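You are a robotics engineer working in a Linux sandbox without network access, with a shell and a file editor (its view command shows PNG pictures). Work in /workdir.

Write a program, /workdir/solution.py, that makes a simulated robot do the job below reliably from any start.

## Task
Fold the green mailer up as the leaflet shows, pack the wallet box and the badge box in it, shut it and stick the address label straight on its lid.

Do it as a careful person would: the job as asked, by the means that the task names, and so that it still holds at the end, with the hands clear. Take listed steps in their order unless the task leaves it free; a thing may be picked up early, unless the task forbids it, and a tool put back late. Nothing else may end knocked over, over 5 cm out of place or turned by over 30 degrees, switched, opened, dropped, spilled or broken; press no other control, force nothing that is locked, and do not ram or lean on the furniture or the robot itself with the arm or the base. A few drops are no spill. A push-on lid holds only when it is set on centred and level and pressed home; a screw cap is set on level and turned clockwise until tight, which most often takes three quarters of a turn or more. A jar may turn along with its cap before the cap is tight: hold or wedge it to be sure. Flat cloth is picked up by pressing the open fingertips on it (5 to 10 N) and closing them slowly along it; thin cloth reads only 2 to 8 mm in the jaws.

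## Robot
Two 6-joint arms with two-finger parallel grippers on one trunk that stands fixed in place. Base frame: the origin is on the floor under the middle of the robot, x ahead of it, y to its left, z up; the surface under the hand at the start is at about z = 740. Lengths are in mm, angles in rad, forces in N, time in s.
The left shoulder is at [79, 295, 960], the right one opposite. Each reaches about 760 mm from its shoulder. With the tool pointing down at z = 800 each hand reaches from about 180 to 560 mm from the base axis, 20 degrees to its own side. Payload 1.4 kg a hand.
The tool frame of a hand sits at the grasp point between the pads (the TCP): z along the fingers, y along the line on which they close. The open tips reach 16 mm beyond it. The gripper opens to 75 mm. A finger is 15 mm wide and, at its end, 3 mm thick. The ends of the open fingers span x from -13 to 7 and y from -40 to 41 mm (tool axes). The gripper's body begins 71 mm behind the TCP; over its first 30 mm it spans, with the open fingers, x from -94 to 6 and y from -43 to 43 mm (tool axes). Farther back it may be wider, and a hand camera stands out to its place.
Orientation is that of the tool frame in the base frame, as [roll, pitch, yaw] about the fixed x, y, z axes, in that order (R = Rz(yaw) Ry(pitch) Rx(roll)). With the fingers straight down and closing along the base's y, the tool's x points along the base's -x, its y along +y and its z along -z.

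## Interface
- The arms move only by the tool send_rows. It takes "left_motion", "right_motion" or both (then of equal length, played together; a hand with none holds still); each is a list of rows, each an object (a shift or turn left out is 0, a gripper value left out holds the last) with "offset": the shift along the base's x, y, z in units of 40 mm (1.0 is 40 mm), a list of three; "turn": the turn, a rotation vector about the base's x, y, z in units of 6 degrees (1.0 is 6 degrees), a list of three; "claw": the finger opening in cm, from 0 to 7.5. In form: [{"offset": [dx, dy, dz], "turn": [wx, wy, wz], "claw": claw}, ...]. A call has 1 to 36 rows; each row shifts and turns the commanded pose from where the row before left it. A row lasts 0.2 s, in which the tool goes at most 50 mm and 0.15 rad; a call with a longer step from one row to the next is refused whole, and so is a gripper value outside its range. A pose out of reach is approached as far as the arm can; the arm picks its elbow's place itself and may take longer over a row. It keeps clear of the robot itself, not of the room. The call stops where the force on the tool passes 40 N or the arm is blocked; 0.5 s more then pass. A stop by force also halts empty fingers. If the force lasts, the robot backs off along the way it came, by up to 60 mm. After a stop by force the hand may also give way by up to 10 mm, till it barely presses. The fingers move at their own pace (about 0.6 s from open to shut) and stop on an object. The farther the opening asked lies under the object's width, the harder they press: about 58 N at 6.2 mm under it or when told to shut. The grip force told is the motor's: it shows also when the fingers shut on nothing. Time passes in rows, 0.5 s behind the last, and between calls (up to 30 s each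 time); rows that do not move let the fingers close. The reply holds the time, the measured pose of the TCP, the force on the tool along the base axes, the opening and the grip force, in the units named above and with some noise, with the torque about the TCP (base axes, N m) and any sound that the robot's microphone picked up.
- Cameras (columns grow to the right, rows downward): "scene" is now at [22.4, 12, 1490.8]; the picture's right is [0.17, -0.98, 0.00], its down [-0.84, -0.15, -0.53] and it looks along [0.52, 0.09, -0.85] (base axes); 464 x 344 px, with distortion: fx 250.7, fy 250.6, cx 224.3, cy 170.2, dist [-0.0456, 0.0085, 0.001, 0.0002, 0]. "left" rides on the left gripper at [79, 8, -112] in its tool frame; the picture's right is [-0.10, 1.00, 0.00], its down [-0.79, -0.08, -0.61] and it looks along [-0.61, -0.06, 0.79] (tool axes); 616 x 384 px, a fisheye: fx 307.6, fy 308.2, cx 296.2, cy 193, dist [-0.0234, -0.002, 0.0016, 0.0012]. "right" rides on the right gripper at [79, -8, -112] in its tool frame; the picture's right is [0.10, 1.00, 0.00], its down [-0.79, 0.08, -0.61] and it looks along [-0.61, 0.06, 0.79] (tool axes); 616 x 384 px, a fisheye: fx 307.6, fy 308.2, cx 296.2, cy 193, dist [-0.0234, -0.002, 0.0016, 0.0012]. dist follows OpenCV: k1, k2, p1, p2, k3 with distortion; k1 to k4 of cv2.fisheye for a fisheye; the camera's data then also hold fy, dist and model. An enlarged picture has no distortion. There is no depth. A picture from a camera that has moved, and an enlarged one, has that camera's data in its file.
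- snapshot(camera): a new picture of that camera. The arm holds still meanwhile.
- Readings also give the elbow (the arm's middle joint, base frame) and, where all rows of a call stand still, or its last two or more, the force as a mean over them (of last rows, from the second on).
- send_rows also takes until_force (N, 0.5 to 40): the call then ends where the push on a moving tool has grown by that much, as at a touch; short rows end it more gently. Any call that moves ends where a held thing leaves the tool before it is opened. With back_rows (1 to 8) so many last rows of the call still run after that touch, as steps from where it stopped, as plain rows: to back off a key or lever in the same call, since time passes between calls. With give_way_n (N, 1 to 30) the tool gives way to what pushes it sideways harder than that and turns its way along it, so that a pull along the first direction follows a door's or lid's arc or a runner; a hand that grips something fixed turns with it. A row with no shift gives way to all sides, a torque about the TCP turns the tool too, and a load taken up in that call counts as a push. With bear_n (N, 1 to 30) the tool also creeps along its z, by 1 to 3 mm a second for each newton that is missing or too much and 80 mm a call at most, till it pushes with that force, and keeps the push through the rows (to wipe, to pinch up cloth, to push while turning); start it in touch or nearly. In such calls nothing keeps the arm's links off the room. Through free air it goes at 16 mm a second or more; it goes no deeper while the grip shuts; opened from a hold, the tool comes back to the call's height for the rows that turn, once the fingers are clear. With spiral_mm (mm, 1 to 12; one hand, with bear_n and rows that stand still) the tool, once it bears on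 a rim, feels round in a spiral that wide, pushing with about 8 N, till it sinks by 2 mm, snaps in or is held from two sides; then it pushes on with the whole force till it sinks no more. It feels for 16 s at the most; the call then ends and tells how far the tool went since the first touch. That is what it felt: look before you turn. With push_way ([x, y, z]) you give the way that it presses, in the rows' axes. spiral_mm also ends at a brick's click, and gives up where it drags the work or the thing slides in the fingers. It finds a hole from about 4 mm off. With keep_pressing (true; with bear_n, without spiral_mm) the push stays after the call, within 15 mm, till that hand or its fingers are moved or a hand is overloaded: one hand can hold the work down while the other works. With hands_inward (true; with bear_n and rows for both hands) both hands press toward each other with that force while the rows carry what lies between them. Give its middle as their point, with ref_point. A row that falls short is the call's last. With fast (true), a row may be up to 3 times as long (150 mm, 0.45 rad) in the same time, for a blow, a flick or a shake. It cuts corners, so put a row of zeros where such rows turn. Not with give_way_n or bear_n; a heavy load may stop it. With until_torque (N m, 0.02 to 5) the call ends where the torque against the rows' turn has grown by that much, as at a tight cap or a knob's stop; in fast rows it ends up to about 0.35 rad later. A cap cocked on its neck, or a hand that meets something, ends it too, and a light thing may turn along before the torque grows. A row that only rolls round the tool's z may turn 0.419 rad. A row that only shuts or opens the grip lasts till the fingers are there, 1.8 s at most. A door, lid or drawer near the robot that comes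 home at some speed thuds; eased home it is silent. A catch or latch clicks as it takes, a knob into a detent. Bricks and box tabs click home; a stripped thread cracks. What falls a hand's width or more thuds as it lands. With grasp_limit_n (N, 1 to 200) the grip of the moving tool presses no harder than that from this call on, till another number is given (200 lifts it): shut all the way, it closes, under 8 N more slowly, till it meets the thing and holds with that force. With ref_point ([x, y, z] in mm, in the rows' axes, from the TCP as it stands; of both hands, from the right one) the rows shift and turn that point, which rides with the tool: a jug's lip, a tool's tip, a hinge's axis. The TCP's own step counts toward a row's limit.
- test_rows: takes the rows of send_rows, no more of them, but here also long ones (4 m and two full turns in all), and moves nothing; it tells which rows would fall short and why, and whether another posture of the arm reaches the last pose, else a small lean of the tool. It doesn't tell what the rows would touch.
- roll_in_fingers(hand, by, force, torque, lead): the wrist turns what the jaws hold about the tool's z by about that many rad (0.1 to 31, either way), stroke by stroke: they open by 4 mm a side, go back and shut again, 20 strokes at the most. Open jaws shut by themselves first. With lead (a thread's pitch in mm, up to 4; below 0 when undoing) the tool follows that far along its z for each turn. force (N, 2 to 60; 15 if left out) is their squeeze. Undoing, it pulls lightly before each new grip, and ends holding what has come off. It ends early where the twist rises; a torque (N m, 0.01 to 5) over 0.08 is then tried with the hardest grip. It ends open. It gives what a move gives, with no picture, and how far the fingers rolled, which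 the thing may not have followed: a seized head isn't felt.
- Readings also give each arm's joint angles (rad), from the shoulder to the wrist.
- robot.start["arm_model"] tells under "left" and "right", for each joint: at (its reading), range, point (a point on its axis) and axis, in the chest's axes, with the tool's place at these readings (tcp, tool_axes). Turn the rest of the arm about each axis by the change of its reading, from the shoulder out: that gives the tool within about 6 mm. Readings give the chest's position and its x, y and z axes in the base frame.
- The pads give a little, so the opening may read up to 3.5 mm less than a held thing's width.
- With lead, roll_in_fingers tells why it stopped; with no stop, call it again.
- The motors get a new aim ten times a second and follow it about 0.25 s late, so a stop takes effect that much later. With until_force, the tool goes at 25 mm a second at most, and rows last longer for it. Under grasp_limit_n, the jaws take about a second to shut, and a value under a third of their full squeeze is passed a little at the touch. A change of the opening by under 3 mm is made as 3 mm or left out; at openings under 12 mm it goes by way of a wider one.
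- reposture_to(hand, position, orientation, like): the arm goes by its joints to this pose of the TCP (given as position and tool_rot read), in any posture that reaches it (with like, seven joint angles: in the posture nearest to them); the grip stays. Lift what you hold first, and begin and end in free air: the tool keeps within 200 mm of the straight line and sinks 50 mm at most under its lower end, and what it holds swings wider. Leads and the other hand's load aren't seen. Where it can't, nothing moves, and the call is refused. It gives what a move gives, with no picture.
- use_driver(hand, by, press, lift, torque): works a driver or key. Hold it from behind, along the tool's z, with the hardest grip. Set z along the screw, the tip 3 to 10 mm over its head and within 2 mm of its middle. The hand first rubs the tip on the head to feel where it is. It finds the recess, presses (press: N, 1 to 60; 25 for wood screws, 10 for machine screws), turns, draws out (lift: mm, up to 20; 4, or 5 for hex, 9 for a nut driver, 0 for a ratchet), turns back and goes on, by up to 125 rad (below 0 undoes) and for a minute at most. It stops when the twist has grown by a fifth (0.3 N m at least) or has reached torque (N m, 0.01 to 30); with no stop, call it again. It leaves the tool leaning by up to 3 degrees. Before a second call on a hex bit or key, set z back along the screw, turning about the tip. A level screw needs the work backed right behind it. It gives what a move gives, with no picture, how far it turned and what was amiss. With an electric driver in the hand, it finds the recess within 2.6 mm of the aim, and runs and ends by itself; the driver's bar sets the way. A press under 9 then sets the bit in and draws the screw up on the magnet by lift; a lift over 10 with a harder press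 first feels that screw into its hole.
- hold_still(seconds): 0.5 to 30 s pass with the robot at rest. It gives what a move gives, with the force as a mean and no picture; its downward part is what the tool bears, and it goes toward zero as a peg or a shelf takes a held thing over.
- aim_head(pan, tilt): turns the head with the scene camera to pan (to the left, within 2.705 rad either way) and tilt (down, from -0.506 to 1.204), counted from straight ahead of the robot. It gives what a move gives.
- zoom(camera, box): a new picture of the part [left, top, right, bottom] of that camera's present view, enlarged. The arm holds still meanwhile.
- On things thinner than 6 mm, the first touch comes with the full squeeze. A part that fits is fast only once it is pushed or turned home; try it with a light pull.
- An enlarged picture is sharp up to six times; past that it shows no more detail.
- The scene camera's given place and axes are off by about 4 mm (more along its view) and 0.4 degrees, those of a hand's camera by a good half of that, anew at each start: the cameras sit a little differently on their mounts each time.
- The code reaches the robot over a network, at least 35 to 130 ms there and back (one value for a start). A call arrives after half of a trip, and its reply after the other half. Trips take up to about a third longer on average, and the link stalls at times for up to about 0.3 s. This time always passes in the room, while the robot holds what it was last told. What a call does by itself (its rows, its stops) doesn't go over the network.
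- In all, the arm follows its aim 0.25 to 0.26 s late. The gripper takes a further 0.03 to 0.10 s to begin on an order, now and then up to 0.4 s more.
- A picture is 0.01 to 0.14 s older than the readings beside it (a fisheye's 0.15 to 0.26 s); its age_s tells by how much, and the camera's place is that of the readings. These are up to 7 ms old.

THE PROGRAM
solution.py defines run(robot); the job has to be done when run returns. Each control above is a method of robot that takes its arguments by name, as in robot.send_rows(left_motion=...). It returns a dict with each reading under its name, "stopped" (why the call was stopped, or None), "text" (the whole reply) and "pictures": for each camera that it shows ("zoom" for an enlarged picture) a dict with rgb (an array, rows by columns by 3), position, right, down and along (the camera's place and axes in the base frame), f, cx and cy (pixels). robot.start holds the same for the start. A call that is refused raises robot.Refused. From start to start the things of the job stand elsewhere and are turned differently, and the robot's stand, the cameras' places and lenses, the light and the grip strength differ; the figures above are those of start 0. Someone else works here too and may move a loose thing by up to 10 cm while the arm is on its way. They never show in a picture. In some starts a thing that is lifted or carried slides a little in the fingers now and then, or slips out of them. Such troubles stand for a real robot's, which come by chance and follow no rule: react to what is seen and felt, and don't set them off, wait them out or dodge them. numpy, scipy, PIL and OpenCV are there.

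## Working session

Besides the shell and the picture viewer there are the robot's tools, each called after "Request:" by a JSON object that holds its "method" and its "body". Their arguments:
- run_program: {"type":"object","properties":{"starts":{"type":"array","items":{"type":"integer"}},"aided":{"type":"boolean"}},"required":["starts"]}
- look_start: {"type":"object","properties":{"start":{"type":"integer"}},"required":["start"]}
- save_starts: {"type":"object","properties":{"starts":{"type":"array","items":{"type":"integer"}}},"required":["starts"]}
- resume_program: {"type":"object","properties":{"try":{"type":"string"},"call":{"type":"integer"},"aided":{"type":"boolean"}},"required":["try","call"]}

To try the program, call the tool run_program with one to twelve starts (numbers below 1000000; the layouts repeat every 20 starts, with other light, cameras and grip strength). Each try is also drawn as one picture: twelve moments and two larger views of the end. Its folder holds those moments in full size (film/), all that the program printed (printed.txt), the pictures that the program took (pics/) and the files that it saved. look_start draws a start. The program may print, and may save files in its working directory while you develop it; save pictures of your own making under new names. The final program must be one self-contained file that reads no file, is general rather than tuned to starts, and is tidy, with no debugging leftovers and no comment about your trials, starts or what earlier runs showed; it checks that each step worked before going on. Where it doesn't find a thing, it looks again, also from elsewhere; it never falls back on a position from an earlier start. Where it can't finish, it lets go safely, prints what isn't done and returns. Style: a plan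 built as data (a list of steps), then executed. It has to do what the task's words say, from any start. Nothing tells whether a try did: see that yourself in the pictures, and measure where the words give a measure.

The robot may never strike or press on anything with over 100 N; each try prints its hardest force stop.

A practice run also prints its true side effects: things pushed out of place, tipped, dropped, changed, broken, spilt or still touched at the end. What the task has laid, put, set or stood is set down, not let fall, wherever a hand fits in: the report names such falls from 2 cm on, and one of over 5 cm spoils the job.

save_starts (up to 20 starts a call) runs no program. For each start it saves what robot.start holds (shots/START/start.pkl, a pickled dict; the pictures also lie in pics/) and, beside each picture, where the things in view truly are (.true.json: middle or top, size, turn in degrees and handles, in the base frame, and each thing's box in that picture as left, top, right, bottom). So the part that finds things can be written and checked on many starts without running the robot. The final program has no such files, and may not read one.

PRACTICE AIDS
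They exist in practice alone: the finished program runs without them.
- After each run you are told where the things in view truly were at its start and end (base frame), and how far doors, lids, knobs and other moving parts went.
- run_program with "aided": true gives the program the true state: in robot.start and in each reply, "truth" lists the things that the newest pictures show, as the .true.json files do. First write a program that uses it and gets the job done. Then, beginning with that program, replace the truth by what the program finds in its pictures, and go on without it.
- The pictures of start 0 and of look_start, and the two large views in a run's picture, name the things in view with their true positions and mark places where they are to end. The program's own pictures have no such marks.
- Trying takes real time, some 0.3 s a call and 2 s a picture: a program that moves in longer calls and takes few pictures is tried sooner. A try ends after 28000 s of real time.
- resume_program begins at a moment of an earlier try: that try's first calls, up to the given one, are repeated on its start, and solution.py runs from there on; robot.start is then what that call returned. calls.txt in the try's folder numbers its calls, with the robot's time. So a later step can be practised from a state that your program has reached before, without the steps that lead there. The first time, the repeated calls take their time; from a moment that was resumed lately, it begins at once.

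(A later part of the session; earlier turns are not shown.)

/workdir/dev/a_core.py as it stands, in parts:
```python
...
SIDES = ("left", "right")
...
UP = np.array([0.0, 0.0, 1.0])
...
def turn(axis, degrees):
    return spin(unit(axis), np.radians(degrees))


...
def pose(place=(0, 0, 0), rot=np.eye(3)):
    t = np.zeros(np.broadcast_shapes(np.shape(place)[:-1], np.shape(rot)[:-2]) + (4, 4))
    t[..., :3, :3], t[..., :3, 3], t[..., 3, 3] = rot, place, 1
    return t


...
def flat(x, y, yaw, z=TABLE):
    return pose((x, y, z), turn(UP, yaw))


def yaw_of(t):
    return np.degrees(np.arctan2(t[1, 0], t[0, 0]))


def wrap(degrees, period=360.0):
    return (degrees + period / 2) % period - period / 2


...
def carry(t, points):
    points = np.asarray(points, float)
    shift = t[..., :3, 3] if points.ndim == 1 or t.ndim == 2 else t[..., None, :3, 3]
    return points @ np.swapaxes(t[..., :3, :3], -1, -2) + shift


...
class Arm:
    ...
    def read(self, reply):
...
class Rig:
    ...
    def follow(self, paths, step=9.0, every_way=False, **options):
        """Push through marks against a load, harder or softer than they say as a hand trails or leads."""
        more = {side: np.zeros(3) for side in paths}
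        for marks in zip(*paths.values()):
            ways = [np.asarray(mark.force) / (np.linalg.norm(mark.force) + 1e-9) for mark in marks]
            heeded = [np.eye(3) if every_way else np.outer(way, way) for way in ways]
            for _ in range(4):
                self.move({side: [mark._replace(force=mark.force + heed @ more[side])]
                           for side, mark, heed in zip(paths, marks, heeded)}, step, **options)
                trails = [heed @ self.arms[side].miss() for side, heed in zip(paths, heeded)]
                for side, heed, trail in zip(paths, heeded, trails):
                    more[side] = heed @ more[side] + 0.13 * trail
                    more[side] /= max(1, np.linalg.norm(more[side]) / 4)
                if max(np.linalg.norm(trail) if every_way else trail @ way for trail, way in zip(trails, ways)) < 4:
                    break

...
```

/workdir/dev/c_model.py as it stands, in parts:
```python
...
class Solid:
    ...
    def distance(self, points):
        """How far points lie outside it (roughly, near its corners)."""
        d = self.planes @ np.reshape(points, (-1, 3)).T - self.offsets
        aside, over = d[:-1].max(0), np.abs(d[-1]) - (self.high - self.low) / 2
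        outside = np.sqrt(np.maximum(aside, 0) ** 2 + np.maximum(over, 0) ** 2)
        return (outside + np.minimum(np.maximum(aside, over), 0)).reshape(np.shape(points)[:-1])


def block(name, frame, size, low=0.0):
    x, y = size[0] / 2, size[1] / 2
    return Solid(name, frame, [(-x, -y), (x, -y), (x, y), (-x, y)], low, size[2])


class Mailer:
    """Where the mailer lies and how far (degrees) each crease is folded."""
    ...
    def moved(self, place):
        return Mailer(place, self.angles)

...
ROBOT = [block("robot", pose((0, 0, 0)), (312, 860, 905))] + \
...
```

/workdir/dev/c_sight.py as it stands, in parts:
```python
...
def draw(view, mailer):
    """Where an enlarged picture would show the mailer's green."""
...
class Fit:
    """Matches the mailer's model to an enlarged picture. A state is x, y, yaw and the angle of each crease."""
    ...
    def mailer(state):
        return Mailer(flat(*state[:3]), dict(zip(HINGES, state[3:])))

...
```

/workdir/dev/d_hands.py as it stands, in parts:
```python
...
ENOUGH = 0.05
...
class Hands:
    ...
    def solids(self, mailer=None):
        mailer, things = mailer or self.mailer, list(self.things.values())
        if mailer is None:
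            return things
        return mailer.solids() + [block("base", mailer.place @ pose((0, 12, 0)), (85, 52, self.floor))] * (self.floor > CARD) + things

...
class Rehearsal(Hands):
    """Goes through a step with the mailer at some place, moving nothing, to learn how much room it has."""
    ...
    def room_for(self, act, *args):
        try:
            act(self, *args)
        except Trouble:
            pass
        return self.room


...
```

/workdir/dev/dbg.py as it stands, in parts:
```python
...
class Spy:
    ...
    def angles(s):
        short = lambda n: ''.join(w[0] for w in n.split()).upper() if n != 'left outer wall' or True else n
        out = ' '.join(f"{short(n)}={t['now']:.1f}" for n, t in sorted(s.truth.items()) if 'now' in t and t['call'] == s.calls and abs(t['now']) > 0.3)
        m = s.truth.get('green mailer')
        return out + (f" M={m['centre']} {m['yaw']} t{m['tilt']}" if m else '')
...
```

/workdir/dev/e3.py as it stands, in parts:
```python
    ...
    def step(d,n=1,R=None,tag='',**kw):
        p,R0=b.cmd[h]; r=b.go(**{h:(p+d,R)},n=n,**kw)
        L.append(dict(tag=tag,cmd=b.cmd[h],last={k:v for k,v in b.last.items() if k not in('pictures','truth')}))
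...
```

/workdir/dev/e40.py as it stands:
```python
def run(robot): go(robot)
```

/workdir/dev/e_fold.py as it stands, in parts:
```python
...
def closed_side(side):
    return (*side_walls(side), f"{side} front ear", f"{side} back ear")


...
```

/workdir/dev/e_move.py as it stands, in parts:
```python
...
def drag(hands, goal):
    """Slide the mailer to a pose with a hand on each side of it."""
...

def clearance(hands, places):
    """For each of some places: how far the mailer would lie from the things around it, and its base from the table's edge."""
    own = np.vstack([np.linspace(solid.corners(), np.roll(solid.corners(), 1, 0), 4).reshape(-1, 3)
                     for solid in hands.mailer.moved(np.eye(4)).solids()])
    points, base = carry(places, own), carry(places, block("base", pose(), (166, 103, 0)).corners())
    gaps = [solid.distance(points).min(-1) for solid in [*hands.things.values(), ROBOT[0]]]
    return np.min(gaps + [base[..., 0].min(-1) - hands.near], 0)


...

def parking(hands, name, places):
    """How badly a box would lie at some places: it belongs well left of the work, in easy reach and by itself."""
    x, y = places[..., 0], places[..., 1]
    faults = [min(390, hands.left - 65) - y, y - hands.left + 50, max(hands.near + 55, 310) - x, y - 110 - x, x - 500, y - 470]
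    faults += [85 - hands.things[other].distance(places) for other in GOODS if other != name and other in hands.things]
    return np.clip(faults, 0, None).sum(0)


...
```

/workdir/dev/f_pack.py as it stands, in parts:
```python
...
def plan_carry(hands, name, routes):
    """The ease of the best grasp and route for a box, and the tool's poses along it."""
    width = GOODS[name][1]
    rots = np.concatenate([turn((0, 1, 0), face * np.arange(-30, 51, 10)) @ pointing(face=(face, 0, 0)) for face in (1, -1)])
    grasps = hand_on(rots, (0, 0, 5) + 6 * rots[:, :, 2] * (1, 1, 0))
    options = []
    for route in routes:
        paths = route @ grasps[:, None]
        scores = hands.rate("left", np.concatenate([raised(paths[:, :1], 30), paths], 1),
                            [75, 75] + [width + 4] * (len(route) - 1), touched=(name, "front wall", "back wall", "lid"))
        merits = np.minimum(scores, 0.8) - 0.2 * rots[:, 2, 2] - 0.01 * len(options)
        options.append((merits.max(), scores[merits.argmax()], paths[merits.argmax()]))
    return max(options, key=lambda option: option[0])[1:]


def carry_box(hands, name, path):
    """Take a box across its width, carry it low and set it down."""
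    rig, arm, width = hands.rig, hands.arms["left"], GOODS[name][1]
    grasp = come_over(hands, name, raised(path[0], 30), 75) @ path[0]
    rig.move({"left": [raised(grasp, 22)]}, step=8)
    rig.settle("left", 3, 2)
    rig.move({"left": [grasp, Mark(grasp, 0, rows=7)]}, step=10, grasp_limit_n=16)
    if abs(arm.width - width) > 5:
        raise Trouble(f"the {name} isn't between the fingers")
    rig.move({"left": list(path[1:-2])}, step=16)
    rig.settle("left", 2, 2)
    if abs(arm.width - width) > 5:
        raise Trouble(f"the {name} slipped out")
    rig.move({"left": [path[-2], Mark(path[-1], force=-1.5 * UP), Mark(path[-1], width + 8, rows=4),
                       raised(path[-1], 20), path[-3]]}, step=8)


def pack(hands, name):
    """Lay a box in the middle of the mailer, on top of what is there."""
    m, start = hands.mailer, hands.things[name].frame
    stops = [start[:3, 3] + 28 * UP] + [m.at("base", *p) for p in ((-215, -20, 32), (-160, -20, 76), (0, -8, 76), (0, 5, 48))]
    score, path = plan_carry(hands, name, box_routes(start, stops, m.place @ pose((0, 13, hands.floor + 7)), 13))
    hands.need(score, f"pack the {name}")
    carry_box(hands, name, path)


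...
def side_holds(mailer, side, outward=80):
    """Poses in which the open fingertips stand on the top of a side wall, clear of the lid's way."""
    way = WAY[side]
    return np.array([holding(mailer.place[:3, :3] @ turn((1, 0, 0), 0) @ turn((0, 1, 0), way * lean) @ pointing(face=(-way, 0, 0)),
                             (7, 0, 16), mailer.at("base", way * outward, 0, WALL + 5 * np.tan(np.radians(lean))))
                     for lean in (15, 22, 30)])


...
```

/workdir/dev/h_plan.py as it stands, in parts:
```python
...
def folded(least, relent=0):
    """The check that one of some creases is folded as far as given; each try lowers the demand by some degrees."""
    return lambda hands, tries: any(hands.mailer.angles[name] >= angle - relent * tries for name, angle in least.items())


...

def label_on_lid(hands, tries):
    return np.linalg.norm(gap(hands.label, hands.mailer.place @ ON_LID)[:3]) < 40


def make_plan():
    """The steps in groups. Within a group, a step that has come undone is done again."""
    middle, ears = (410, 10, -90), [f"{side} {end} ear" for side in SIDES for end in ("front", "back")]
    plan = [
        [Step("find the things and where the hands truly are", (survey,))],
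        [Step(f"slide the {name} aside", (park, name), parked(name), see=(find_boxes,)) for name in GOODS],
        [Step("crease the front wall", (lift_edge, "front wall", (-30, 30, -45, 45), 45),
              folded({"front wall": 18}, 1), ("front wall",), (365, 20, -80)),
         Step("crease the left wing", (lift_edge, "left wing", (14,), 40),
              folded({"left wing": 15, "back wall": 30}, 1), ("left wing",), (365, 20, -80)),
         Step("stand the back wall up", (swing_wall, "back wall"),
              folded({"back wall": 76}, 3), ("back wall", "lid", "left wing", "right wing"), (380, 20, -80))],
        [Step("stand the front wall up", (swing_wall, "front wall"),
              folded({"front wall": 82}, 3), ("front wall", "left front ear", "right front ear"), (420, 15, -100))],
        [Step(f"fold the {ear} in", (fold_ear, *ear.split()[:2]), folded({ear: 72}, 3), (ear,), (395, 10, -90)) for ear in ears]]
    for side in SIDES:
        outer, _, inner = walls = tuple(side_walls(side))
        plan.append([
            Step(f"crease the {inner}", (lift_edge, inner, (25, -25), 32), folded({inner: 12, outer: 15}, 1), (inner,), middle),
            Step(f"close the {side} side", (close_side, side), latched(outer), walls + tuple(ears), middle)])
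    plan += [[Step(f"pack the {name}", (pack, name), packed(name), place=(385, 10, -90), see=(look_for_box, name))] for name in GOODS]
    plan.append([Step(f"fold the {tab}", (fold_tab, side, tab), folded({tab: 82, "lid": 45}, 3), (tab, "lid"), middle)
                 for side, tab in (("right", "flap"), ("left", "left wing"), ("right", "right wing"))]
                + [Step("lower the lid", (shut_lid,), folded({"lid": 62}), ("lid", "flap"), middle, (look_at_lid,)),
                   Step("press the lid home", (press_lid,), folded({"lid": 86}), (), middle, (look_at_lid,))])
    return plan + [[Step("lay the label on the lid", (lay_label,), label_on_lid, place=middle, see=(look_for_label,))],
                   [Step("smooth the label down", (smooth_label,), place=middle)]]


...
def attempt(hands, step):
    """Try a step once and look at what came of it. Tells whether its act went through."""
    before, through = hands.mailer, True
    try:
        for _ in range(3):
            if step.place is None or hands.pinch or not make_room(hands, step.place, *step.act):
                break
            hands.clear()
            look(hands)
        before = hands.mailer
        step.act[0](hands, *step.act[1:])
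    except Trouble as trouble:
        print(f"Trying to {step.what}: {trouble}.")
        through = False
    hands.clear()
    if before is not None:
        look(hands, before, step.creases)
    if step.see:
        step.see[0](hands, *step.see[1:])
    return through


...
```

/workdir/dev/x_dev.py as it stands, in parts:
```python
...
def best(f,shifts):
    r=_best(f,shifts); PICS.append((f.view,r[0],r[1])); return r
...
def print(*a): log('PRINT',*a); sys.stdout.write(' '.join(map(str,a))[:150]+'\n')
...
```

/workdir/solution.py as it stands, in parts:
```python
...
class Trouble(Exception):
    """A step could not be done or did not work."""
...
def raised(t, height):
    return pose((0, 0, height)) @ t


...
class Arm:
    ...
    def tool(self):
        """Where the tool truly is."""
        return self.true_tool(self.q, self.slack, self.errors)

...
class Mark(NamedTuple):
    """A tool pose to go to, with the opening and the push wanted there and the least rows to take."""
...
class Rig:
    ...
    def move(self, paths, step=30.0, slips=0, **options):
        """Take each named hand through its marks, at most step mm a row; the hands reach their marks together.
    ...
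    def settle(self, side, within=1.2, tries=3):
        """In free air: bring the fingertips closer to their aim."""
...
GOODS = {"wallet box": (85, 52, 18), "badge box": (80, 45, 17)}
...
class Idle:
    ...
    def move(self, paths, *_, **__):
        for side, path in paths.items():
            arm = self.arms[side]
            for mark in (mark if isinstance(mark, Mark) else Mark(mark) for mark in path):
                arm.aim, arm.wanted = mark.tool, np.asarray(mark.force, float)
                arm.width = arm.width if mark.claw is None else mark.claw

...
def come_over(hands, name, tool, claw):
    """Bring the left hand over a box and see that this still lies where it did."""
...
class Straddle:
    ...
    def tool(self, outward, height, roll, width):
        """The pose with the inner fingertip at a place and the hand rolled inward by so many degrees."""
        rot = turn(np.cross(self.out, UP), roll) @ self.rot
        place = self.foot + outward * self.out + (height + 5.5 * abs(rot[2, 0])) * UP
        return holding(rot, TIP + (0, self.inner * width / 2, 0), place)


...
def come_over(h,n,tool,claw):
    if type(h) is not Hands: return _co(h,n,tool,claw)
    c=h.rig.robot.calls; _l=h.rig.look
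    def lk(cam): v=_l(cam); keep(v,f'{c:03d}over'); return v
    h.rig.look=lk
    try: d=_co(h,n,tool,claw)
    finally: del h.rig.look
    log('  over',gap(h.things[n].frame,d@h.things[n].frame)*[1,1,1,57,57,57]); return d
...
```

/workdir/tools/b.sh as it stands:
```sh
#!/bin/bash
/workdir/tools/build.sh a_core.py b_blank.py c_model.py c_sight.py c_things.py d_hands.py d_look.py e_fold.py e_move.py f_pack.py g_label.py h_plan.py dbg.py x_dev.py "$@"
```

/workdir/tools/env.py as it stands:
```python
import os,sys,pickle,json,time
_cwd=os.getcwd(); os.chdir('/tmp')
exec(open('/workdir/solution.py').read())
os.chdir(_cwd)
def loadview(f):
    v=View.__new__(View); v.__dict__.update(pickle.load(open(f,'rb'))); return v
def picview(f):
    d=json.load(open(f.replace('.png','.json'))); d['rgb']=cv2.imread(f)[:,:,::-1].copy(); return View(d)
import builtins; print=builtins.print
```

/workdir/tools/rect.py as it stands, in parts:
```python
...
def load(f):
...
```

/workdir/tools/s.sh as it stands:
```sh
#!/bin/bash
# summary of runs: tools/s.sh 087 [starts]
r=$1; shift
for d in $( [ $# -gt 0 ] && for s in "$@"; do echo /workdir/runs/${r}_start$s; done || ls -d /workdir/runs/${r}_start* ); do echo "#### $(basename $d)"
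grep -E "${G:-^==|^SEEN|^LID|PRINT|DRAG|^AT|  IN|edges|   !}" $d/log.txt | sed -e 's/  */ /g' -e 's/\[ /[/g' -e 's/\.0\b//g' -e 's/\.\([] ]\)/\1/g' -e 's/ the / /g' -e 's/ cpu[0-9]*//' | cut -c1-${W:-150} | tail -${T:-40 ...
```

```bash
cd /workdir && G='^==|^SEEN|PRINT|DRAG|   !|pull|need' tools/s.sh 091 8 | tail -32 | cut -c1-130; ls runs/091_start8 | tr '\n' ' '
```

```text
PRINT Trying to stand back wall up: there is no room to swing back wall up.
SEEN FW=12? RFE=3? RBE=1? ROW=-4? RWT=15? RIW=1? RW=1? [393 84] -53 [391, 81, 742] -53 fit 3
== 144 crease front wall t0
 need get under front wall 1.2
SEEN FW=33? RWT=11? RIW=-5? [395 86] -54 [393, 83, 742] -54 fit 3,3
== 165 stand back wall up t0
 DRAG to [380 20] -70
 need slide mailer 1.5
 need slide mailer 1.07
170 pull l -102,-38,5 m29,-5,-2 f6,-4,-10 w0 FW=32 M=[392,81,741]-54 RFE=-0
170 pull r 149,-94,1 m-2,-13,3 f1,-5,0 w0 
SEEN FW=37? LBE=5(1) LWT=-5(0) RFE=6? RBE=5? ROW=16? RW=29? [388 83] -55 [391, 80, 742] -53 fit 17
 need swing back wall up -0.35
PRINT Trying to stand back wall up: there is no room to swing back wall up.
SEEN BW=2 L=-2 RFE=0? RBE=0? ROW=3? RWT=3? RW=1? [391 83] -53 [391, 80, 742] -53 fit 3
== 180 stand back wall up t0
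 DRAG to [380 20] -70
 need slide mailer 1.06
 need slide mailer 1.2
185 pull l -103,-33,5 m29,-5,-2 f6,-3,-10 w0 M=[390,79,741]-53
185 pull r 149,-93,1 m-3,-11,3 f1,-4,0 w0 
SEEN FW=44? BW=9(0) LBE=10(1) LOW=12(0) RFE=9? RBE=3? ROW=34? RWT=-5? RW=38? [380 80] -55 [390, 79, 742] -53 fit 29
 DRAG to [380 40] -80
 need slide mailer 1.5
 need slide mailer 0.95
199 pull l -58,-26,5 m25,5,-2 f5,0,-10 w0 
199 pull r 78,-81,5 m-1,10,3 f2,-3,-5 w0 
SEEN FW=24? LOW=13(0) ROW=15? RW=30? [384 79] -53 [390, 79, 742] -53 fit 73,9
 need swing back wall up -0.38
PRINT Trying to stand back wall up: there is no room to swing back wall up.
SEEN FW=17? LOW=10(0) ROW=8? RW=0? [388 81] -53 [390, 79, 742] -53 fit 3
PRINT STOPPED 4 tries to stand back wall up have failed
035.pkl 035over.png 035over.view 053SEEN.png 053SEEN.view 057.pkl 077.pkl 077SEEN.png 077SEEN.view 098.pkl 098SEEN.png 098SEEN.view 112SEEN.png 112SEEN.view 113.pkl 113SEEN.png 113SEEN.view 127SEEN.png 127SEEN.view 143SEEN.png 143SEEN.view 144.pkl 144SEEN.png 144SEEN.view 165.pkl 165SEEN.png 165SEEN.view 179SEEN.png 179SEEN.view 180.pkl 180SEEN.png 180SEEN.view 194SEEN.png 194SEEN.view 210SEEN.png 210SEEN.view 211SEEN.png 211SEEN.view 211x.pkl calls.txt film film.png log.txt pics printed.txt scene.png scene.view solution.py 
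```

```bash
cd /workdir && cat tools/mont.py | head -30; python3 tools/dry2.py "
VERB[0]=True
for w in ('close the left side','close the right side'):
  for p in ((405,15,-80),(405,15,-100),(405,15,-85),(405,15,-95)): print(w,p); room(w,*p)"
```

```text
import sys
from PIL import Image, ImageDraw
def mont(files,out,cols=3,scale=1.0):
    import os; files=[f for f in files if os.path.exists(f)]
    if not files: return Image.new('RGB',(8,8)).save(out)
    ims=[Image.open(f).convert('RGB') for f in files]
    ims=[im.resize((int(im.width*scale),int(im.height*scale)),Image.LANCZOS) for im in ims]
    w=max(i.width for i in ims);h=max(i.height for i in ims)
    rows=(len(ims)+cols-1)//cols
    W=Image.new('RGB',(w*min(cols,len(ims)),h*rows))
    for i,im in enumerate(ims):
        d=ImageDraw.Draw(im); d.text((3,3),'/'.join(files[i].split('/')[-1:]),fill=(255,0,255))
        W.paste(im,((i%cols)*w,(i//cols)*h))
    W.save(out)
if __name__=='__main__':
    mont(sys.argv[4:],sys.argv[1],int(sys.argv[2]),float(sys.argv[3]))
close the left side (405, 15, -80)
   need close the left side 0.04
close the left side (405, 15, -100)
   need close the left side 0.71
   need stand the walls up -0.46
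close the left side (405, 15, -85)
   need close the left side 0.32
   need stand the walls up 0.97
close the left side (405, 15, -95)
   need close the left side 0.62
   need stand the walls up 0.16
close the right side (405, 15, -80)
   need close the right side -0.01
close the right side (405, 15, -100)
   need close the right side -0.26
close the right side (405, 15, -85)
   need close the right side 0.5
   need push the right ears in 0.76
close the right side (405, 15, -95)
   need close the right side 0.05
```

View /workdir/runs/091_start8/179SEEN.png

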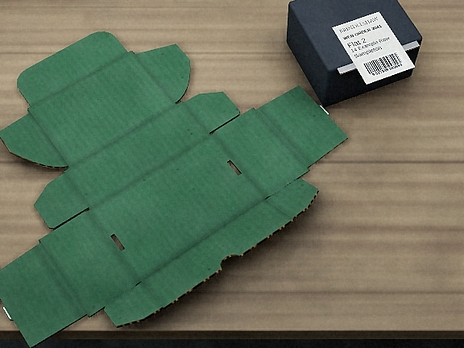

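```bash
cd /workdir && python3 - <<'E'
p='dev/e_move.py'; s=open(p).read()
a=s.index('def clearance'); b=s.index('def parking')
s=s[:a]+'''def clearance(hands, spots):
    """For some spots (x, y, yaw): how far the mailer would lie from the things around it, and its base from the table's edge."""
    own = np.vstack([np.linspace(solid.corners(), np.roll(solid.corners(), 1, 0), 4)[1:].reshape(-1, 3)
                     for solid in hands.mailer.moved(np.eye(4)).solids()])
    own = np.unique(np.maximum(own, (-np.inf, -np.inf, 9)).round(), axis=0)
    places = flat(*np.moveaxis(spots, -1, 0))
    points, base = carry(places, own), carry(places, block("base", pose(), (166, 103, 0)).corners())
    gaps = [solid.distance(points).min(-1) for solid in [*hands.things.values(), ROBOT[0]]]
    return np.min(gaps + [base[..., 0].min(-1) - hands.near], 0)


def first_leg(hands, start, goal, corners):
    """Where to slide the mailer first: to the goal, or to a corner by which it gets there without meeting anything."""
    corners = np.vstack([goal, corners[np.linalg.norm((corners - start) * (1, 1, 3), axis=1) > 35]])
    routes = np.concatenate([np.linspace(start, corners, 7, axis=1)[:, 1:], np.linspace(corners, goal, 7, axis=1)[:, 1:]], 1)
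    legs = np.linalg.norm(np.diff(routes, axis=1, prepend=np.broadcast_to(start, (len(routes), 1, 3))) * (1, 1, 3), axis=-1)
    costs = (legs * (1 + 0.05 * (14 - clearance(hands, routes)).clip(0) ** 2)).sum(1)
    return corners[(costs + 40 * (np.arange(len(costs)) > 0)).argmin()]


def make_room(hands, best, act, *args):
    """Unless a step has room where the mailer lies, slide that toward a place near the step's best one where it has."""
    place, scale = hands.mailer.place, (45, 60, 20)
    here = np.r_[place[:2, 3], best[2] + wrap(yaw_of(place) - best[2])]
    room = Rehearsal(hands, place).room_for(act, *args) - (clearance(hands, here) < -5)
    if room > 0.5:
        return False
    spots = best + np.array(list(product(range(-120, 61, 15), range(-80, 161, 20), range(-30, 31, 5))), float)
    costs = np.linalg.norm((spots - best) / scale, axis=1) + 0.3 * (16 - clearance(hands, spots)).clip(0)
    goal = None
    for count in range(40):
        spot = spots[costs.argmin()]
        found = Rehearsal(hands, flat(*spot)).room_for(act, *args)
        if found > max(room + 0.1, ENOUGH):
            stop = flat(*first_leg(hands, here, spot, spots[::9]))
            if Rehearsal(hands, place).room_for(drag, stop) > ENOUGH:
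                goal, room = stop, found
        if room > 0.75 - 0.02 * count:
            break
        costs += 2.5 * np.exp(-1.5 * np.linalg.norm((spots - spot) / scale, axis=1) ** 2)
    if goal is not None:
        drag(hands, goal)
    return goal is not None


'''+s[b:]
open(p,'w').write(s)
p='dev/a_core.py'; s=open(p).read()
s=s.replace("return pose((x, y, z), turn(UP, yaw))","return pose(np.stack(np.broadcast_arrays(x, y, z), -1), turn(UP, yaw))")
open(p,'w').write(s)
p='dev/h_plan.py'; s=open(p).read()
s=s.replace("for _ in range(3):\n            if step.place","for _ in range(4):\n            if step.place")
open(p,'w').write(s)
E
tools/b.sh e40.py; python3 tools/dry2.py "
L,F=feeder(8); h=H(450,162,-56,{},{'feeder':F})
sp=np.array(list(product(range(260,441,15),range(-60,181,20),range(-110,-49,5))),float)
for a,b in (((450,162,-56),(380,20,-70)),((392,81,-54),(380,20,-70)),((392,81,-54),(350,40,-80))):
  t=time.time(); print(first_leg(h,np.array(a,float),np.array(b,float),sp[::9]),clearance(h,np.linspace(a,b,7)).round(),time.time()-t)
"; grep -n -A45 '== 501' runs/091_start10/log.txt | cut -c1-170 | head -30; ls runs/091_start10 | grep -i lid; grep -E '^LID' runs/091_start10/log.txt; sed -n '510,514p' runs/091_start10/calls.txt | cut -c1-250
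```

```text
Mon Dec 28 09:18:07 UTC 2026
[365. 100. -65.] [44. 27. 14. -1. -9. 11. 20.] 0.10993480682373047
[365. 100. -65.] [ 5. -4. -9. -4. 11. 19. 20.] 0.05153965950012207
[365. 100. -65.] [ 5.  3. -1. 23. 40. 37. 21.] 0.04246878623962402
381:== 501 smooth the label down t0 cpu333
382-  need smooth the label 0.84
383-503 press l -50,8,59 m-5,-8,-17 f4,2,-17 w50 LBE=89 LFE=89 LIW=85 LOW=89 M=[439,29,741]-90
384-   ! 512 ['stopped in row 17 (right hand): the force on the tool passed its limit at 40 N (the readings are from after the stop); the commanded pose is now the measur
385-512 smoot r 29,34,63 m0,0,0 f0,0,0 w0 LLW=88 M=[440,29,741]-90 RIW=85 RWT=94
386-PRINT Trying to smooth the label down: a move was stopped in row 17 (right hand): the force on the tool passed its limit at 40 N (the readings are from after the stop
387-513 clear l -81,4,84 m5,5,12 f-1,-1,4 w66 M=[438,30,741]-88 RBE=89
388-514 trave l -437,-152,213 m7,2,7 f0,1,5 w7 FW=89 RFE=89 ROW=89 TF=90
389-515 clear r 46,9,98 m-4,6,3 f0,0,0 w0 LWT=93
390-SEEN LWT=117(94) LIW=69(85) [441.  28.] -88 [438.0, 30.0, 741.0] -88.0 fit 1
391-  IN address label [14.9 -4.5 60. ] -1.0 2 [798.0, 802.0]
392-== 519 smooth the label down t0 cpu340
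393-  need smooth the label 1.28
394-521 press l -51,9,59 m-4,-9,-17 f4,2,-17 w50 LBE=89 LFE=89 LIW=85 LLW=89 LOW=89 M=[445,24,741]-90
395-522 trave r 5,-12,90 m6,-1,-8 f-2,0,-2 w0 RWT=94
396-531 smoot r 35,22,69 m-1,3,2 f1,0,1 w0 M=[446,23,741]-90 RBE=89 RIW=85 RLW=90
397-533 clear l -79,7,85 m-1,2,7 f-2,-1,3 w50 BW=91 FW=89 LLW=88 TF=89
398-SEEN LWT=117(94) LIW=69(86) [450.  22.] -90 [446.0, 23.0, 741.0] -90.0 fit 1
399-  IN address label [15. -4. 60.] -1.0 2 [798.0, 802.0]
400-PRINT DONE
477LID.png
477LID.view
LID L=90(70) F=90(103) LWT=117(94) LIW=69(85) [427.  32.] -86 [423.0, 32.0, 741.0] -86.0 fit 11
510 1734.4 s send_rows
511 1742.2 s send_rows
512 1746.0 s send_rows
513 1748.0 s send_rows
514 1753.2 s send_rows
```

```bash
cd /workdir && cat tools/env.py; cat dev/dbg.py | sed -n 1,50p | grep -n -E 'def keep|def save|def restore' -A4 | cut -c1-200; cat > /tmp/lid.py <<'E'
exec(open('/workdir/tools/env.py').read())
v=pickle.load(open('/workdir/runs/091_start10/477LID.view','rb')) if 0 else None
E
sed -n '384p' runs/091_start10/log.txt | cut -c150-600
```

```text
import os,sys,pickle,json,time
_cwd=os.getcwd(); os.chdir('/tmp')
exec(open('/workdir/solution.py').read())
os.chdir(_cwd)
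def loadview(f):
    v=View.__new__(View); v.__dict__.update(pickle.load(open(f,'rb'))); return v
def picview(f):
    d=json.load(open(f.replace('.png','.json'))); d['rgb']=cv2.imread(f)[:,:,::-1].copy(); return View(d)
import builtins; print=builtins.print
39:def save(name, **things):
40-    _register()
41-    rig = things['rig']; robot = rig.robot; rig.robot = None
42-    pickle.dump(dict(things, calls=robot.calls), open(name + '.pkl', 'wb')); rig.robot = robot
43:def restore(robot, path):
44-    _register()
45-    d = pickle.load(open('/workdir/runs/' + path + '.pkl', 'rb'))
46-    d['rig'].robot = Spy(robot, d['calls'])
47-    return d
48:def keep(view, name):
49-    cv2.imwrite(name + '.png', view.rgb[:, :, ::-1])
50-    pickle.dump({k: v for k, v in view.__dict__.items()}, open(name + '.view', 'wb'))
is now the measured one']
```

View /workdir/runs/091_start10/477LID.png

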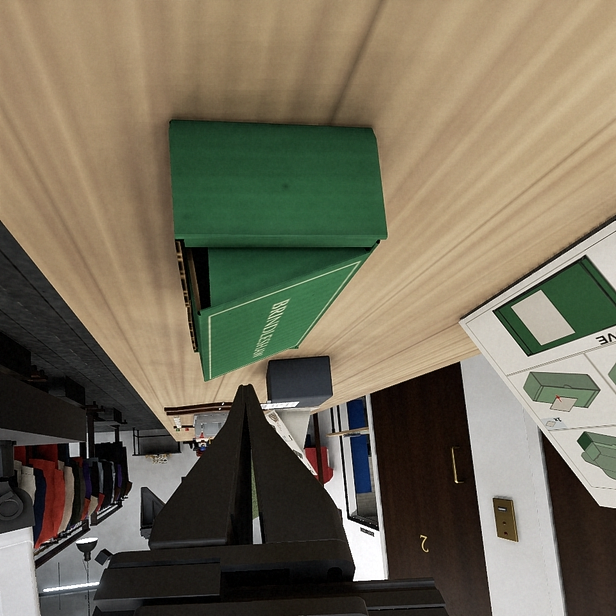

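```bash
cd /workdir && cat > /tmp/lid.py <<'E'
exec(open('/workdir/tools/env.py').read())
v=loadview('/workdir/runs/091_start10/477LID.view')
lat=set(n for s in SIDES for n in (*closed_side(s),'front wall','back wall'))
for off in ((0,0,0),(4,3,2),(-5,4,-3),(0,-6,0)):
  m=Mailer(flat(427+off[0],32+off[1],-86+off[2]),dict.fromkeys(lat,89)|{'lid':90,'flap':90,'left wing':90,'right wing':90})
  f=Fit(v,m,('lid',),lat); mis,s=f.best([(0,0,0)])
  print(round(mis,4),s.place[:2,3].round(),round(yaw_of(s.place)),{k:round(a) for k,a in s.angles.items() if k not in lat})
d=draw(v,s); im=v.rgb.copy(); im[cv2.Canny((d*255).astype(np.uint8),50,100)>0]=(255,0,255); cv2.imwrite('/tmp/o.png',im[80:420,120:440,::-1])
E
python3 /tmp/lid.py
```

```text
0.016 [426.  32.] -86 {'base': 0, 'lid': 74, 'flap': 95, 'left wing': 90, 'right wing': 90}
0.0158 [426.  32.] -86 {'base': 0, 'lid': 74, 'flap': 99, 'left wing': 90, 'right wing': 90}
0.0156 [426.  32.] -86 {'base': 0, 'lid': 74, 'flap': 99, 'left wing': 90, 'right wing': 90}
0.0161 [426.  32.] -86 {'base': 0, 'lid': 75, 'flap': 95, 'left wing': 90, 'right wing': 90}
```

```bash
cd /workdir && grep -n -E '^(GOODS|LABEL|FEEDER|ON_LID|WALL|CARD)' dev/*.py | grep -v '^dev/e[0-9]\|old_\|WALL_'; python3 - <<'E'
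p='dev/f_pack.py'; s=open(p).read()
a=s.index('def carry_box'); b=s.index('def pack(')
s=s[:a]+'''def carry_box(hands, name, path):
    """Take a box across its width, carry it low and set it down. If it meets something, put it back."""
    rig, arm, width = hands.rig, hands.arms["left"], GOODS[name][1]
    grasp = come_over(hands, name, raised(path[0], 30), 75) @ path[0]
    rig.move({"left": [raised(grasp, 22)]}, step=8)
    rig.settle("left", 3, 2)
    rig.move({"left": [grasp, Mark(grasp, 0, rows=7)]}, step=10, grasp_limit_n=16)
    try:
        for leg, step in ((list(path[1:-2]), 16), ([path[-2], Mark(path[-1], force=-1.5 * UP)], 8)):
            rig.settle("left", 2, 2 * (step < 10))
            if abs(arm.width - width) > 5:
                raise Trouble(f"the {name} isn't between the fingers")
            rig.move({"left": leg}, step=step)
    except Trouble:
        if abs(arm.width - width) < 5:
            gone = np.linalg.norm(path[:, :3, 3] - arm.tool()[:3, 3], axis=1).argmin()
            rig.move({"left": [*path[:gone][::-1], grasp, Mark(grasp, 75, rows=5), raised(grasp, 30)]}, step=12)
        raise
    rig.move({"left": [Mark(path[-1], width + 8, rows=4), raised(path[-1], 20), path[-3]]}, step=8)


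'''+s[b:]
s=s.replace("mailer.place[:3, :3] @ turn((1, 0, 0), 0) @ turn((0, 1, 0), way * lean)","mailer.place[:3, :3] @ turn((0, 1, 0), way * lean)")
s=s.replace('''        for leg, step in ((list(path[1:-2]), 16), ([path[-2], Mark(path[-1], force=-1.5 * UP)], 8)):
            rig.settle("left", 2, 2 * (step < 10))
            if abs(arm.width - width) > 5:
                raise Trouble(f"the {name} isn't between the fingers")
            rig.move({"left": leg}, step=step)
''','''        check_grip()
        rig.move({"left": list(path[1:-2])}, step=16)
        rig.settle("left", 2, 2)
        check_grip()
        rig.move({"left": [path[-2], Mark(path[-1], force=-1.5 * UP)]}, step=8)
''').replace('''GOODS[name][1]
    grasp = come_over''','''GOODS[name][1]

    def check_grip():
        if abs(arm.width - width) > 5:
            raise Trouble(f"the {name} isn't between the fingers")

    grasp = come_over''')
open(p,'w').write(s)
p='dev/h_plan.py'; s=open(p).read()
s=s.replace('''def label_on_lid''','''def pressed_home(hands, tries):
    return tries > 0 and hands.mailer.angles["lid"] >= 86


def label_on_lid''').replace('folded({"lid": 86})','pressed_home')
open(p,'w').write(s)
E
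tools/b.sh e40.py
python3 -c "import ast;ast.parse(open('solution.py').read())"
```

```text
dev/b_blank.py:13:CARD, WALL = 3.0, 61.0
dev/c_things.py:5:GOODS = {"wallet box": (85, 52, 18), "badge box": (80, 45, 17)}
dev/c_things.py:7:LABEL, FEEDER = (60, 85, 0), (120, 118, 75)
dev/c_things.py:8:ON_LID = pose((12, 0, WALL))
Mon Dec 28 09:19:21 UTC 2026
```

```bash
cd /workdir && python3 - <<'E'
p='dev/f_pack.py'; s=open(p).read()
s=s.replace('''rig.move({"left": [*path[:gone][::-1], grasp, Mark(grasp, 75, rows=5), raised(grasp, 30)]}, step=12)''','''rig.move({"left": [*path[:gone][::-1], path[0], Mark(path[0], 75, rows=5), raised(path[0], 30)]}, step=12)''')
open(p,'w').write(s)
E
tools/b.sh e40.py
```

```text
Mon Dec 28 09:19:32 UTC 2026
```

Request:
{"method": "run_program", "body": {"starts": [100,101,119,108,102,103,104,107,109,118], "aided": true}}

```text
start 100: the program ran to its end; ended at 1728 s after 429 calls; force stops 1, the hardest at 40 N; side effects: none; picture: runs/099_start100/film.png
truly, at the start (base frame, mm): green mailer middle [420.0, 78.0, 741.0], turned -69.0 degrees; wallet box middle [583.0, 266.0, 751.0], turned -171.0 degrees; green mailer inside top [424.0, 80.0, 743.0], turned -69.0 degrees; badge box middle [429.0, 450.0, 748.0], turned -175.0 degrees; address label middle [433.0, -249.0, 815.0], turned -88.0 degrees; green mailer front wall middle [345.0, 49.0, 741.0], turned to 0.0 degrees (shut 90.0, open 0.0); green mailer right front ear middle [382.0, -46.0, 741.0], turned to -0.0 degrees (shut 90.0, open 0.0); green mailer left front ear middle [309.0, 145.0, 741.0], turned to -0.0 degrees (shut 90.0, open 0.0); green mailer left wall top middle [367.0, 214.0, 741.0], turned to -0.0 degrees (shut 90.0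, open 0.0); green mailer left inner wall middle [356.0, 244.0, 741.0], turned to -0.0 degrees (shut 90.0, open 0.0); green mailer left outer wall middle [379.0, 184.0, 741.0], turned to 0.0 degrees (shut 90.0, open 0.0); green mailer right outer wall middle [460.0, -27.0, 741.0], turned to -0.0 degrees (shut 90.0, open 0.0); green mailer right wall top middle [472.0, -58.0, 741.0], turned to -0.0 degrees (shut 90.0, open 0.0); green mailer left back ear middle [457.0, 203.0, 741.0], turned to 0.0 degrees (shut 90.0, open 0.0); green mailer right inner wall middle [484.0, -88.0, 741.0], turned to -0.0 degrees (shut 90.0, open 0.0); green mailer back wall middle [496.0, 108.0, 741.0], turned to -0.0 degrees (shut 90.0, open 0.0)
truly, at the end (base frame, mm): green mailer middle [469.0, 21.0, 743.0], turned -84.0 degrees; wallet box middle [314.0, 394.0, 749.0], turned -169.0 degrees; green mailer inside top [473.0, 22.0, 745.0], turned -84.0 degrees; badge box middle [429.0, 450.0, 748.0], turned -175.0 degrees; address label middle [432.0, -250.0, 815.0], turned -88.0 degrees; label feeder middle [473.0, -248.0, 777.0], turned -88.0 degrees; hanger bar middle [475.0, -695.0, 746.0], turned -180.0 degrees; green mailer left wall top middle [456.0, 142.0, 791.0], turned to 23.7 degrees (shut 90.0, open 0.0); green mailer left inner wall middle [459.0, 118.0, 809.0], turned to 74.9 degrees (shut 90.0, open 0.0); green mailer right inner wall middle [486.0, -156.0, 742.0], turned to 1.2 degrees (shut 90.0, open 0.0); green mailer left front ear middle [426.0, 102.0, 773.0], turned to 79.4 degrees (shut 90.0, open 0.0); green mailer left outer wall middle [458.0, 123.0, 765.0], turned to 52.4 degrees (shut 90.0, open 0.0)
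truly, parts that move: green mailer front wall turns from 90 (shut) to 0 (open) degrees: 0 at the start, 0 to 139.3 on the way, 80.7 at the end; green mailer right front ear turns from 90 (shut) to 0 (open) degrees: -0 at the start, -19.8 to 130.3 on the way, 75.6 at the end; green mailer left front ear turns from 90 (shut) to 0 (open) degrees: -0 at the start, -7.3 to 128.7 on the way, 79.4 at the end; green mailer left wall top turns from 90 (shut) to 0 (open) degrees: -0 at the start, -1.3 to 71.4 on the way, 23.7 at the end; green mailer left inner wall turns from 90 (shut) to 0 (open) degrees: -0 at the start, -0.1 to 124.3 on the way, 74.9 at the end; green mailer left outer wall turns from 90 (shut) to 0 (open) degrees: 0 at the start, -2.1 to 94.5 on the way, 52.4 at the end; green mailer right outer wall turns from 90 (shut) to 0 (open) degrees: -0 at the start, -17.8 to 4.2 on the way, -3.8 at the end; green mailer right wall top turns from 90 (shut) to 0 (open) degrees: -0 at the start, -1.1 to 2.2 on the way, 1.1 at the end
Trying to close the left side: a move was stopped in row 4 (right hand): the force on the tool passed its limit at 40 N (the readings are from after t
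STOPPED 4 tries to close the left side have failed

start 101: the program ran to its end; ended at 1863 s after 494 calls; force stops 0; side effects: none; picture: runs/099_start101/film.png
truly, at the start (base frame, mm): green mailer middle [314.0, 115.0, 741.0], turned -77.0 degrees; wallet box middle [412.0, 325.0, 749.0], turned 123.0 degrees; green mailer inside top [318.0, 116.0, 743.0], turned -77.0 degrees; badge box middle [558.0, 371.0, 748.0], turned -84.0 degrees; address label middle [452.0, -255.0, 815.0], turned -61.0 degrees; green mailer right front ear middle [261.0, -3.0, 741.0], turned to -0.0 degrees (shut 90.0, open 0.0); green mailer right outer wall middle [340.0, 5.0, 741.0], turned to -0.0 degrees (shut 90.0, open 0.0); green mailer right wall top middle [348.0, -27.0, 741.0], turned to -0.0 degrees (shut 90.0, open 0.0); green mailer right inner wall middle [356.0, -58.0, 741.0], turned to -0.0 degrees (shut 90.0, open 0.0); green mailer front wall middle [236.0, 97.0, 741.0], turned to 0.0 degrees (shut 90.0, open 0.0); green mailer right back ear middle [415.0, 34.0, 741.0], turned to 0.0 degrees (shut 90.0, open 0.0); green mailer back wall middle [393.0, 134.0, 741.0], turned to -0.0 degrees (shut 90.0, open 0.0); green mailer left front ear middle [213.0, 196.0, 741.0], turned to -0.0 degrees (shut 90.0, open 0.0); green mailer right lid wing middle [492.0, 62.0, 741.0], turned to 0.0 degrees (shut 90.0, open 0.0); green mailer left outer wall middle [288.0, 225.0, 741.0], turned to -0.0 degrees (shut 90.0, open 0.0); green mailer lid middle [470.0, 153.0, 741.0], turned to -0.0 degrees (shut 90.0, open 0.0)
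truly, at the end (base frame, mm): green mailer middle [413.0, 181.0, 742.0], turned -62.0 degrees; wallet box middle [420.0, 197.0, 752.0], turned 120.0 degrees; green mailer inside top [416.0, 183.0, 743.0], turned -62.0 degrees; badge box middle [411.0, 198.0, 770.0], turned -60.0 degrees; address label middle [452.0, -255.0, 815.0], turned -61.0 degrees; green mailer left lid wing middle [417.0, 290.0, 851.0], turned to -1.8 degrees (shut 90.0, open 0.0); green mailer left wall top middle [375.0, 252.0, 800.0], turned to 94.8 degrees (shut 90.0, open 0.0); green mailer left outer wall middle [373.0, 255.0, 771.0], turned to 89.5 degrees (shut 90.0, open 0.0); green mailer left inner wall middle [376.0, 248.0, 771.0], turned to 84.5 degrees (shut 90.0, open 0.0); green mailer tuck flap middle [464.0, 209.0, 926.0], turned to 0.1 degrees (shut 90.0, open 0.0); green mailer lid middle [461.0, 207.0, 850.0], turned to -1.5 degrees (shut 90.0, open 0.0); hanger bar middle [375.0, -696.0, 746.0], turned 180.0 degrees; green mailer back wall middle [459.0, 206.0, 771.0], turned to 89.0 degrees (shut 90.0, open 0.0); green mailer front wall middle [367.0, 157.0, 771.0], turned to 89.1 degrees (shut 90.0, open 0.0); label feeder middle [487.0, -235.0, 777.0], turned -61.0 degrees; green mailer right lid wing middle [505.0, 125.0, 851.0], turned to 1.0 degrees (shut 90.0, open 0.0)
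truly, parts that move: green mailer right front ear turns from 90 (shut) to 0 (open) degrees: -0 at the start, -6.7 to 156.4 on the way, 89.4 at the end; green mailer right outer wall turns from 90 (shut) to 0 (open) degrees: -0 at the start, -4.6 to 90.4 on the way, 89.5 at the end; green mailer right wall top turns from 90 (shut) to 0 (open) degrees: -0 at the start, -1 to 98.4 on the way, 94.8 at the end; green mailer right inner wall turns from 90 (shut) to 0 (open) degrees: -0 at the start, -0 to 99 on the way, 84.4 at the end; green mailer front wall turns from 90 (shut) to 0 (open) degrees: 0 at the start, 0 to 139.7 on the way, 89.1 at the end; green mailer right back ear turns from 90 (shut) to 0 (open) degrees: 0 at the start, -5.1 to 144.9 on the way, 89.4 at the end; green mailer back wall turns from 90 (shut) to 0 (open) degrees: -0 at the start, -0 to 89.4 on the way, 89 at the end; green mailer left front ear turns from 90 (shut) to 0 (open) degrees: -0 at the start, -22.4 to 125.9 on the way, 89.4 at the end
Trying to crease the right inner wall: a move went out of reach, approached as far as the arm can: row 11 (row 11: the arm would meet the robot's body
Trying to fold the flap: there is no room to fold the flap.
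Trying to fold the flap: there is no room to fold the flap.
Trying to fold the flap: there is no room to fold the flap.
Trying to fold the flap: there is no room to fold the flap.
STOPPED 4 tries to fold the flap have failed

start 119: the program ran to its end; ended at 517 s after 167 calls; force stops 0; side effects: none; picture: runs/099_start119/film.png
truly, at the start (base frame, mm): green mailer middle [259.0, 60.0, 741.0], turned -118.0 degrees; wallet box middle [283.0, 255.0, 751.0], turned -180.0 degrees; green mailer inside top [263.0, 59.0, 743.0], turned -118.0 degrees; badge box middle [442.0, 365.0, 748.0], turned 154.0 degrees; address label middle [399.0, -271.0, 815.0], turned -119.0 degrees; green mailer right back ear middle [282.0, -67.0, 741.0], turned to 0.0 degrees (shut 90.0, open 0.0); green mailer right outer wall middle [207.0, -40.0, 741.0], turned to 0.0 degrees (shut 90.0, open 0.0); green mailer back wall middle [331.0, 23.0, 741.0], turned to -0.0 degrees (shut 90.0, open 0.0); green mailer right wall top middle [191.0, -69.0, 741.0], turned to 0.0 degrees (shut 90.0, open 0.0); green mailer right lid wing middle [358.0, -97.0, 741.0], turned to 0.0 degrees (shut 90.0, open 0.0); green mailer right inner wall middle [177.0, -97.0, 741.0], turned to 0.0 degrees (shut 90.0, open 0.0); green mailer lid middle [401.0, -14.0, 741.0], turned to -0.0 degrees (shut 90.0, open 0.0); green mailer right front ear middle [141.0, 7.0, 742.0], turned to -0.0 degrees (shut 90.0, open 0.0); green mailer front wall middle [188.0, 98.0, 742.0], turned to 0.0 degrees (shut 90.0, open 0.0); green mailer left back ear middle [377.0, 114.0, 742.0], turned to 0.0 degrees (shut 90.0, open 0.0); green mailer left inner wall middle [342.0, 218.0, 741.0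], turned to 0.0 degrees (shut 90.0, open 0.0)
truly, at the end (base frame, mm): green mailer middle [318.0, -4.0, 742.0], turned -79.0 degrees; wallet box middle [315.0, 382.0, 749.0], turned -179.0 degrees; green mailer inside top [322.0, -3.0, 743.0], turned -79.0 degrees; badge box middle [448.0, 403.0, 748.0], turned 154.0 degrees; address label middle [331.0, -314.0, 740.0], turned 170.0 degrees; label feeder middle [434.0, -291.0, 777.0], turned -119.0 degrees; green mailer right inner wall middle [351.0, -179.0, 742.0], turned to 0.2 degrees (shut 90.0, open 0.0); green mailer left inner wall middle [286.0, 171.0, 742.0], turned to 0.2 degrees (shut 90.0, open 0.0); green mailer right wall top middle [345.0, -147.0, 742.0], turned to 0.0 degrees (shut 90.0, open 0.0); green mailer left wall top middle [292.0, 140.0, 742.0], turned to 0.2 degrees (shut 90.0, open 0.0); green mailer right front ear middle [262.0, -119.0, 755.0], turned to 1.2 degrees (shut 90.0, open 0.0); green mailer left lid wing middle [413.0, 109.0, 817.0], turned to -2.7 degrees (shut 90.0, open 0.0); green mailer right outer wall middle [339.0, -115.0, 742.0], turned to -0.2 degrees (shut 90.0, open 0.0); green mailer left outer wall middle [298.0, 107.0, 742.0], turned to 0.1 degrees (shut 90.0, open 0.0); green mailer left back ear middle [375.0, 111.0, 754.0], turned to 0.2 degrees (shut 90.0, open 0.0); hanger bar middle [375.0, -796.0, 746.0], turned 180.0 degrees
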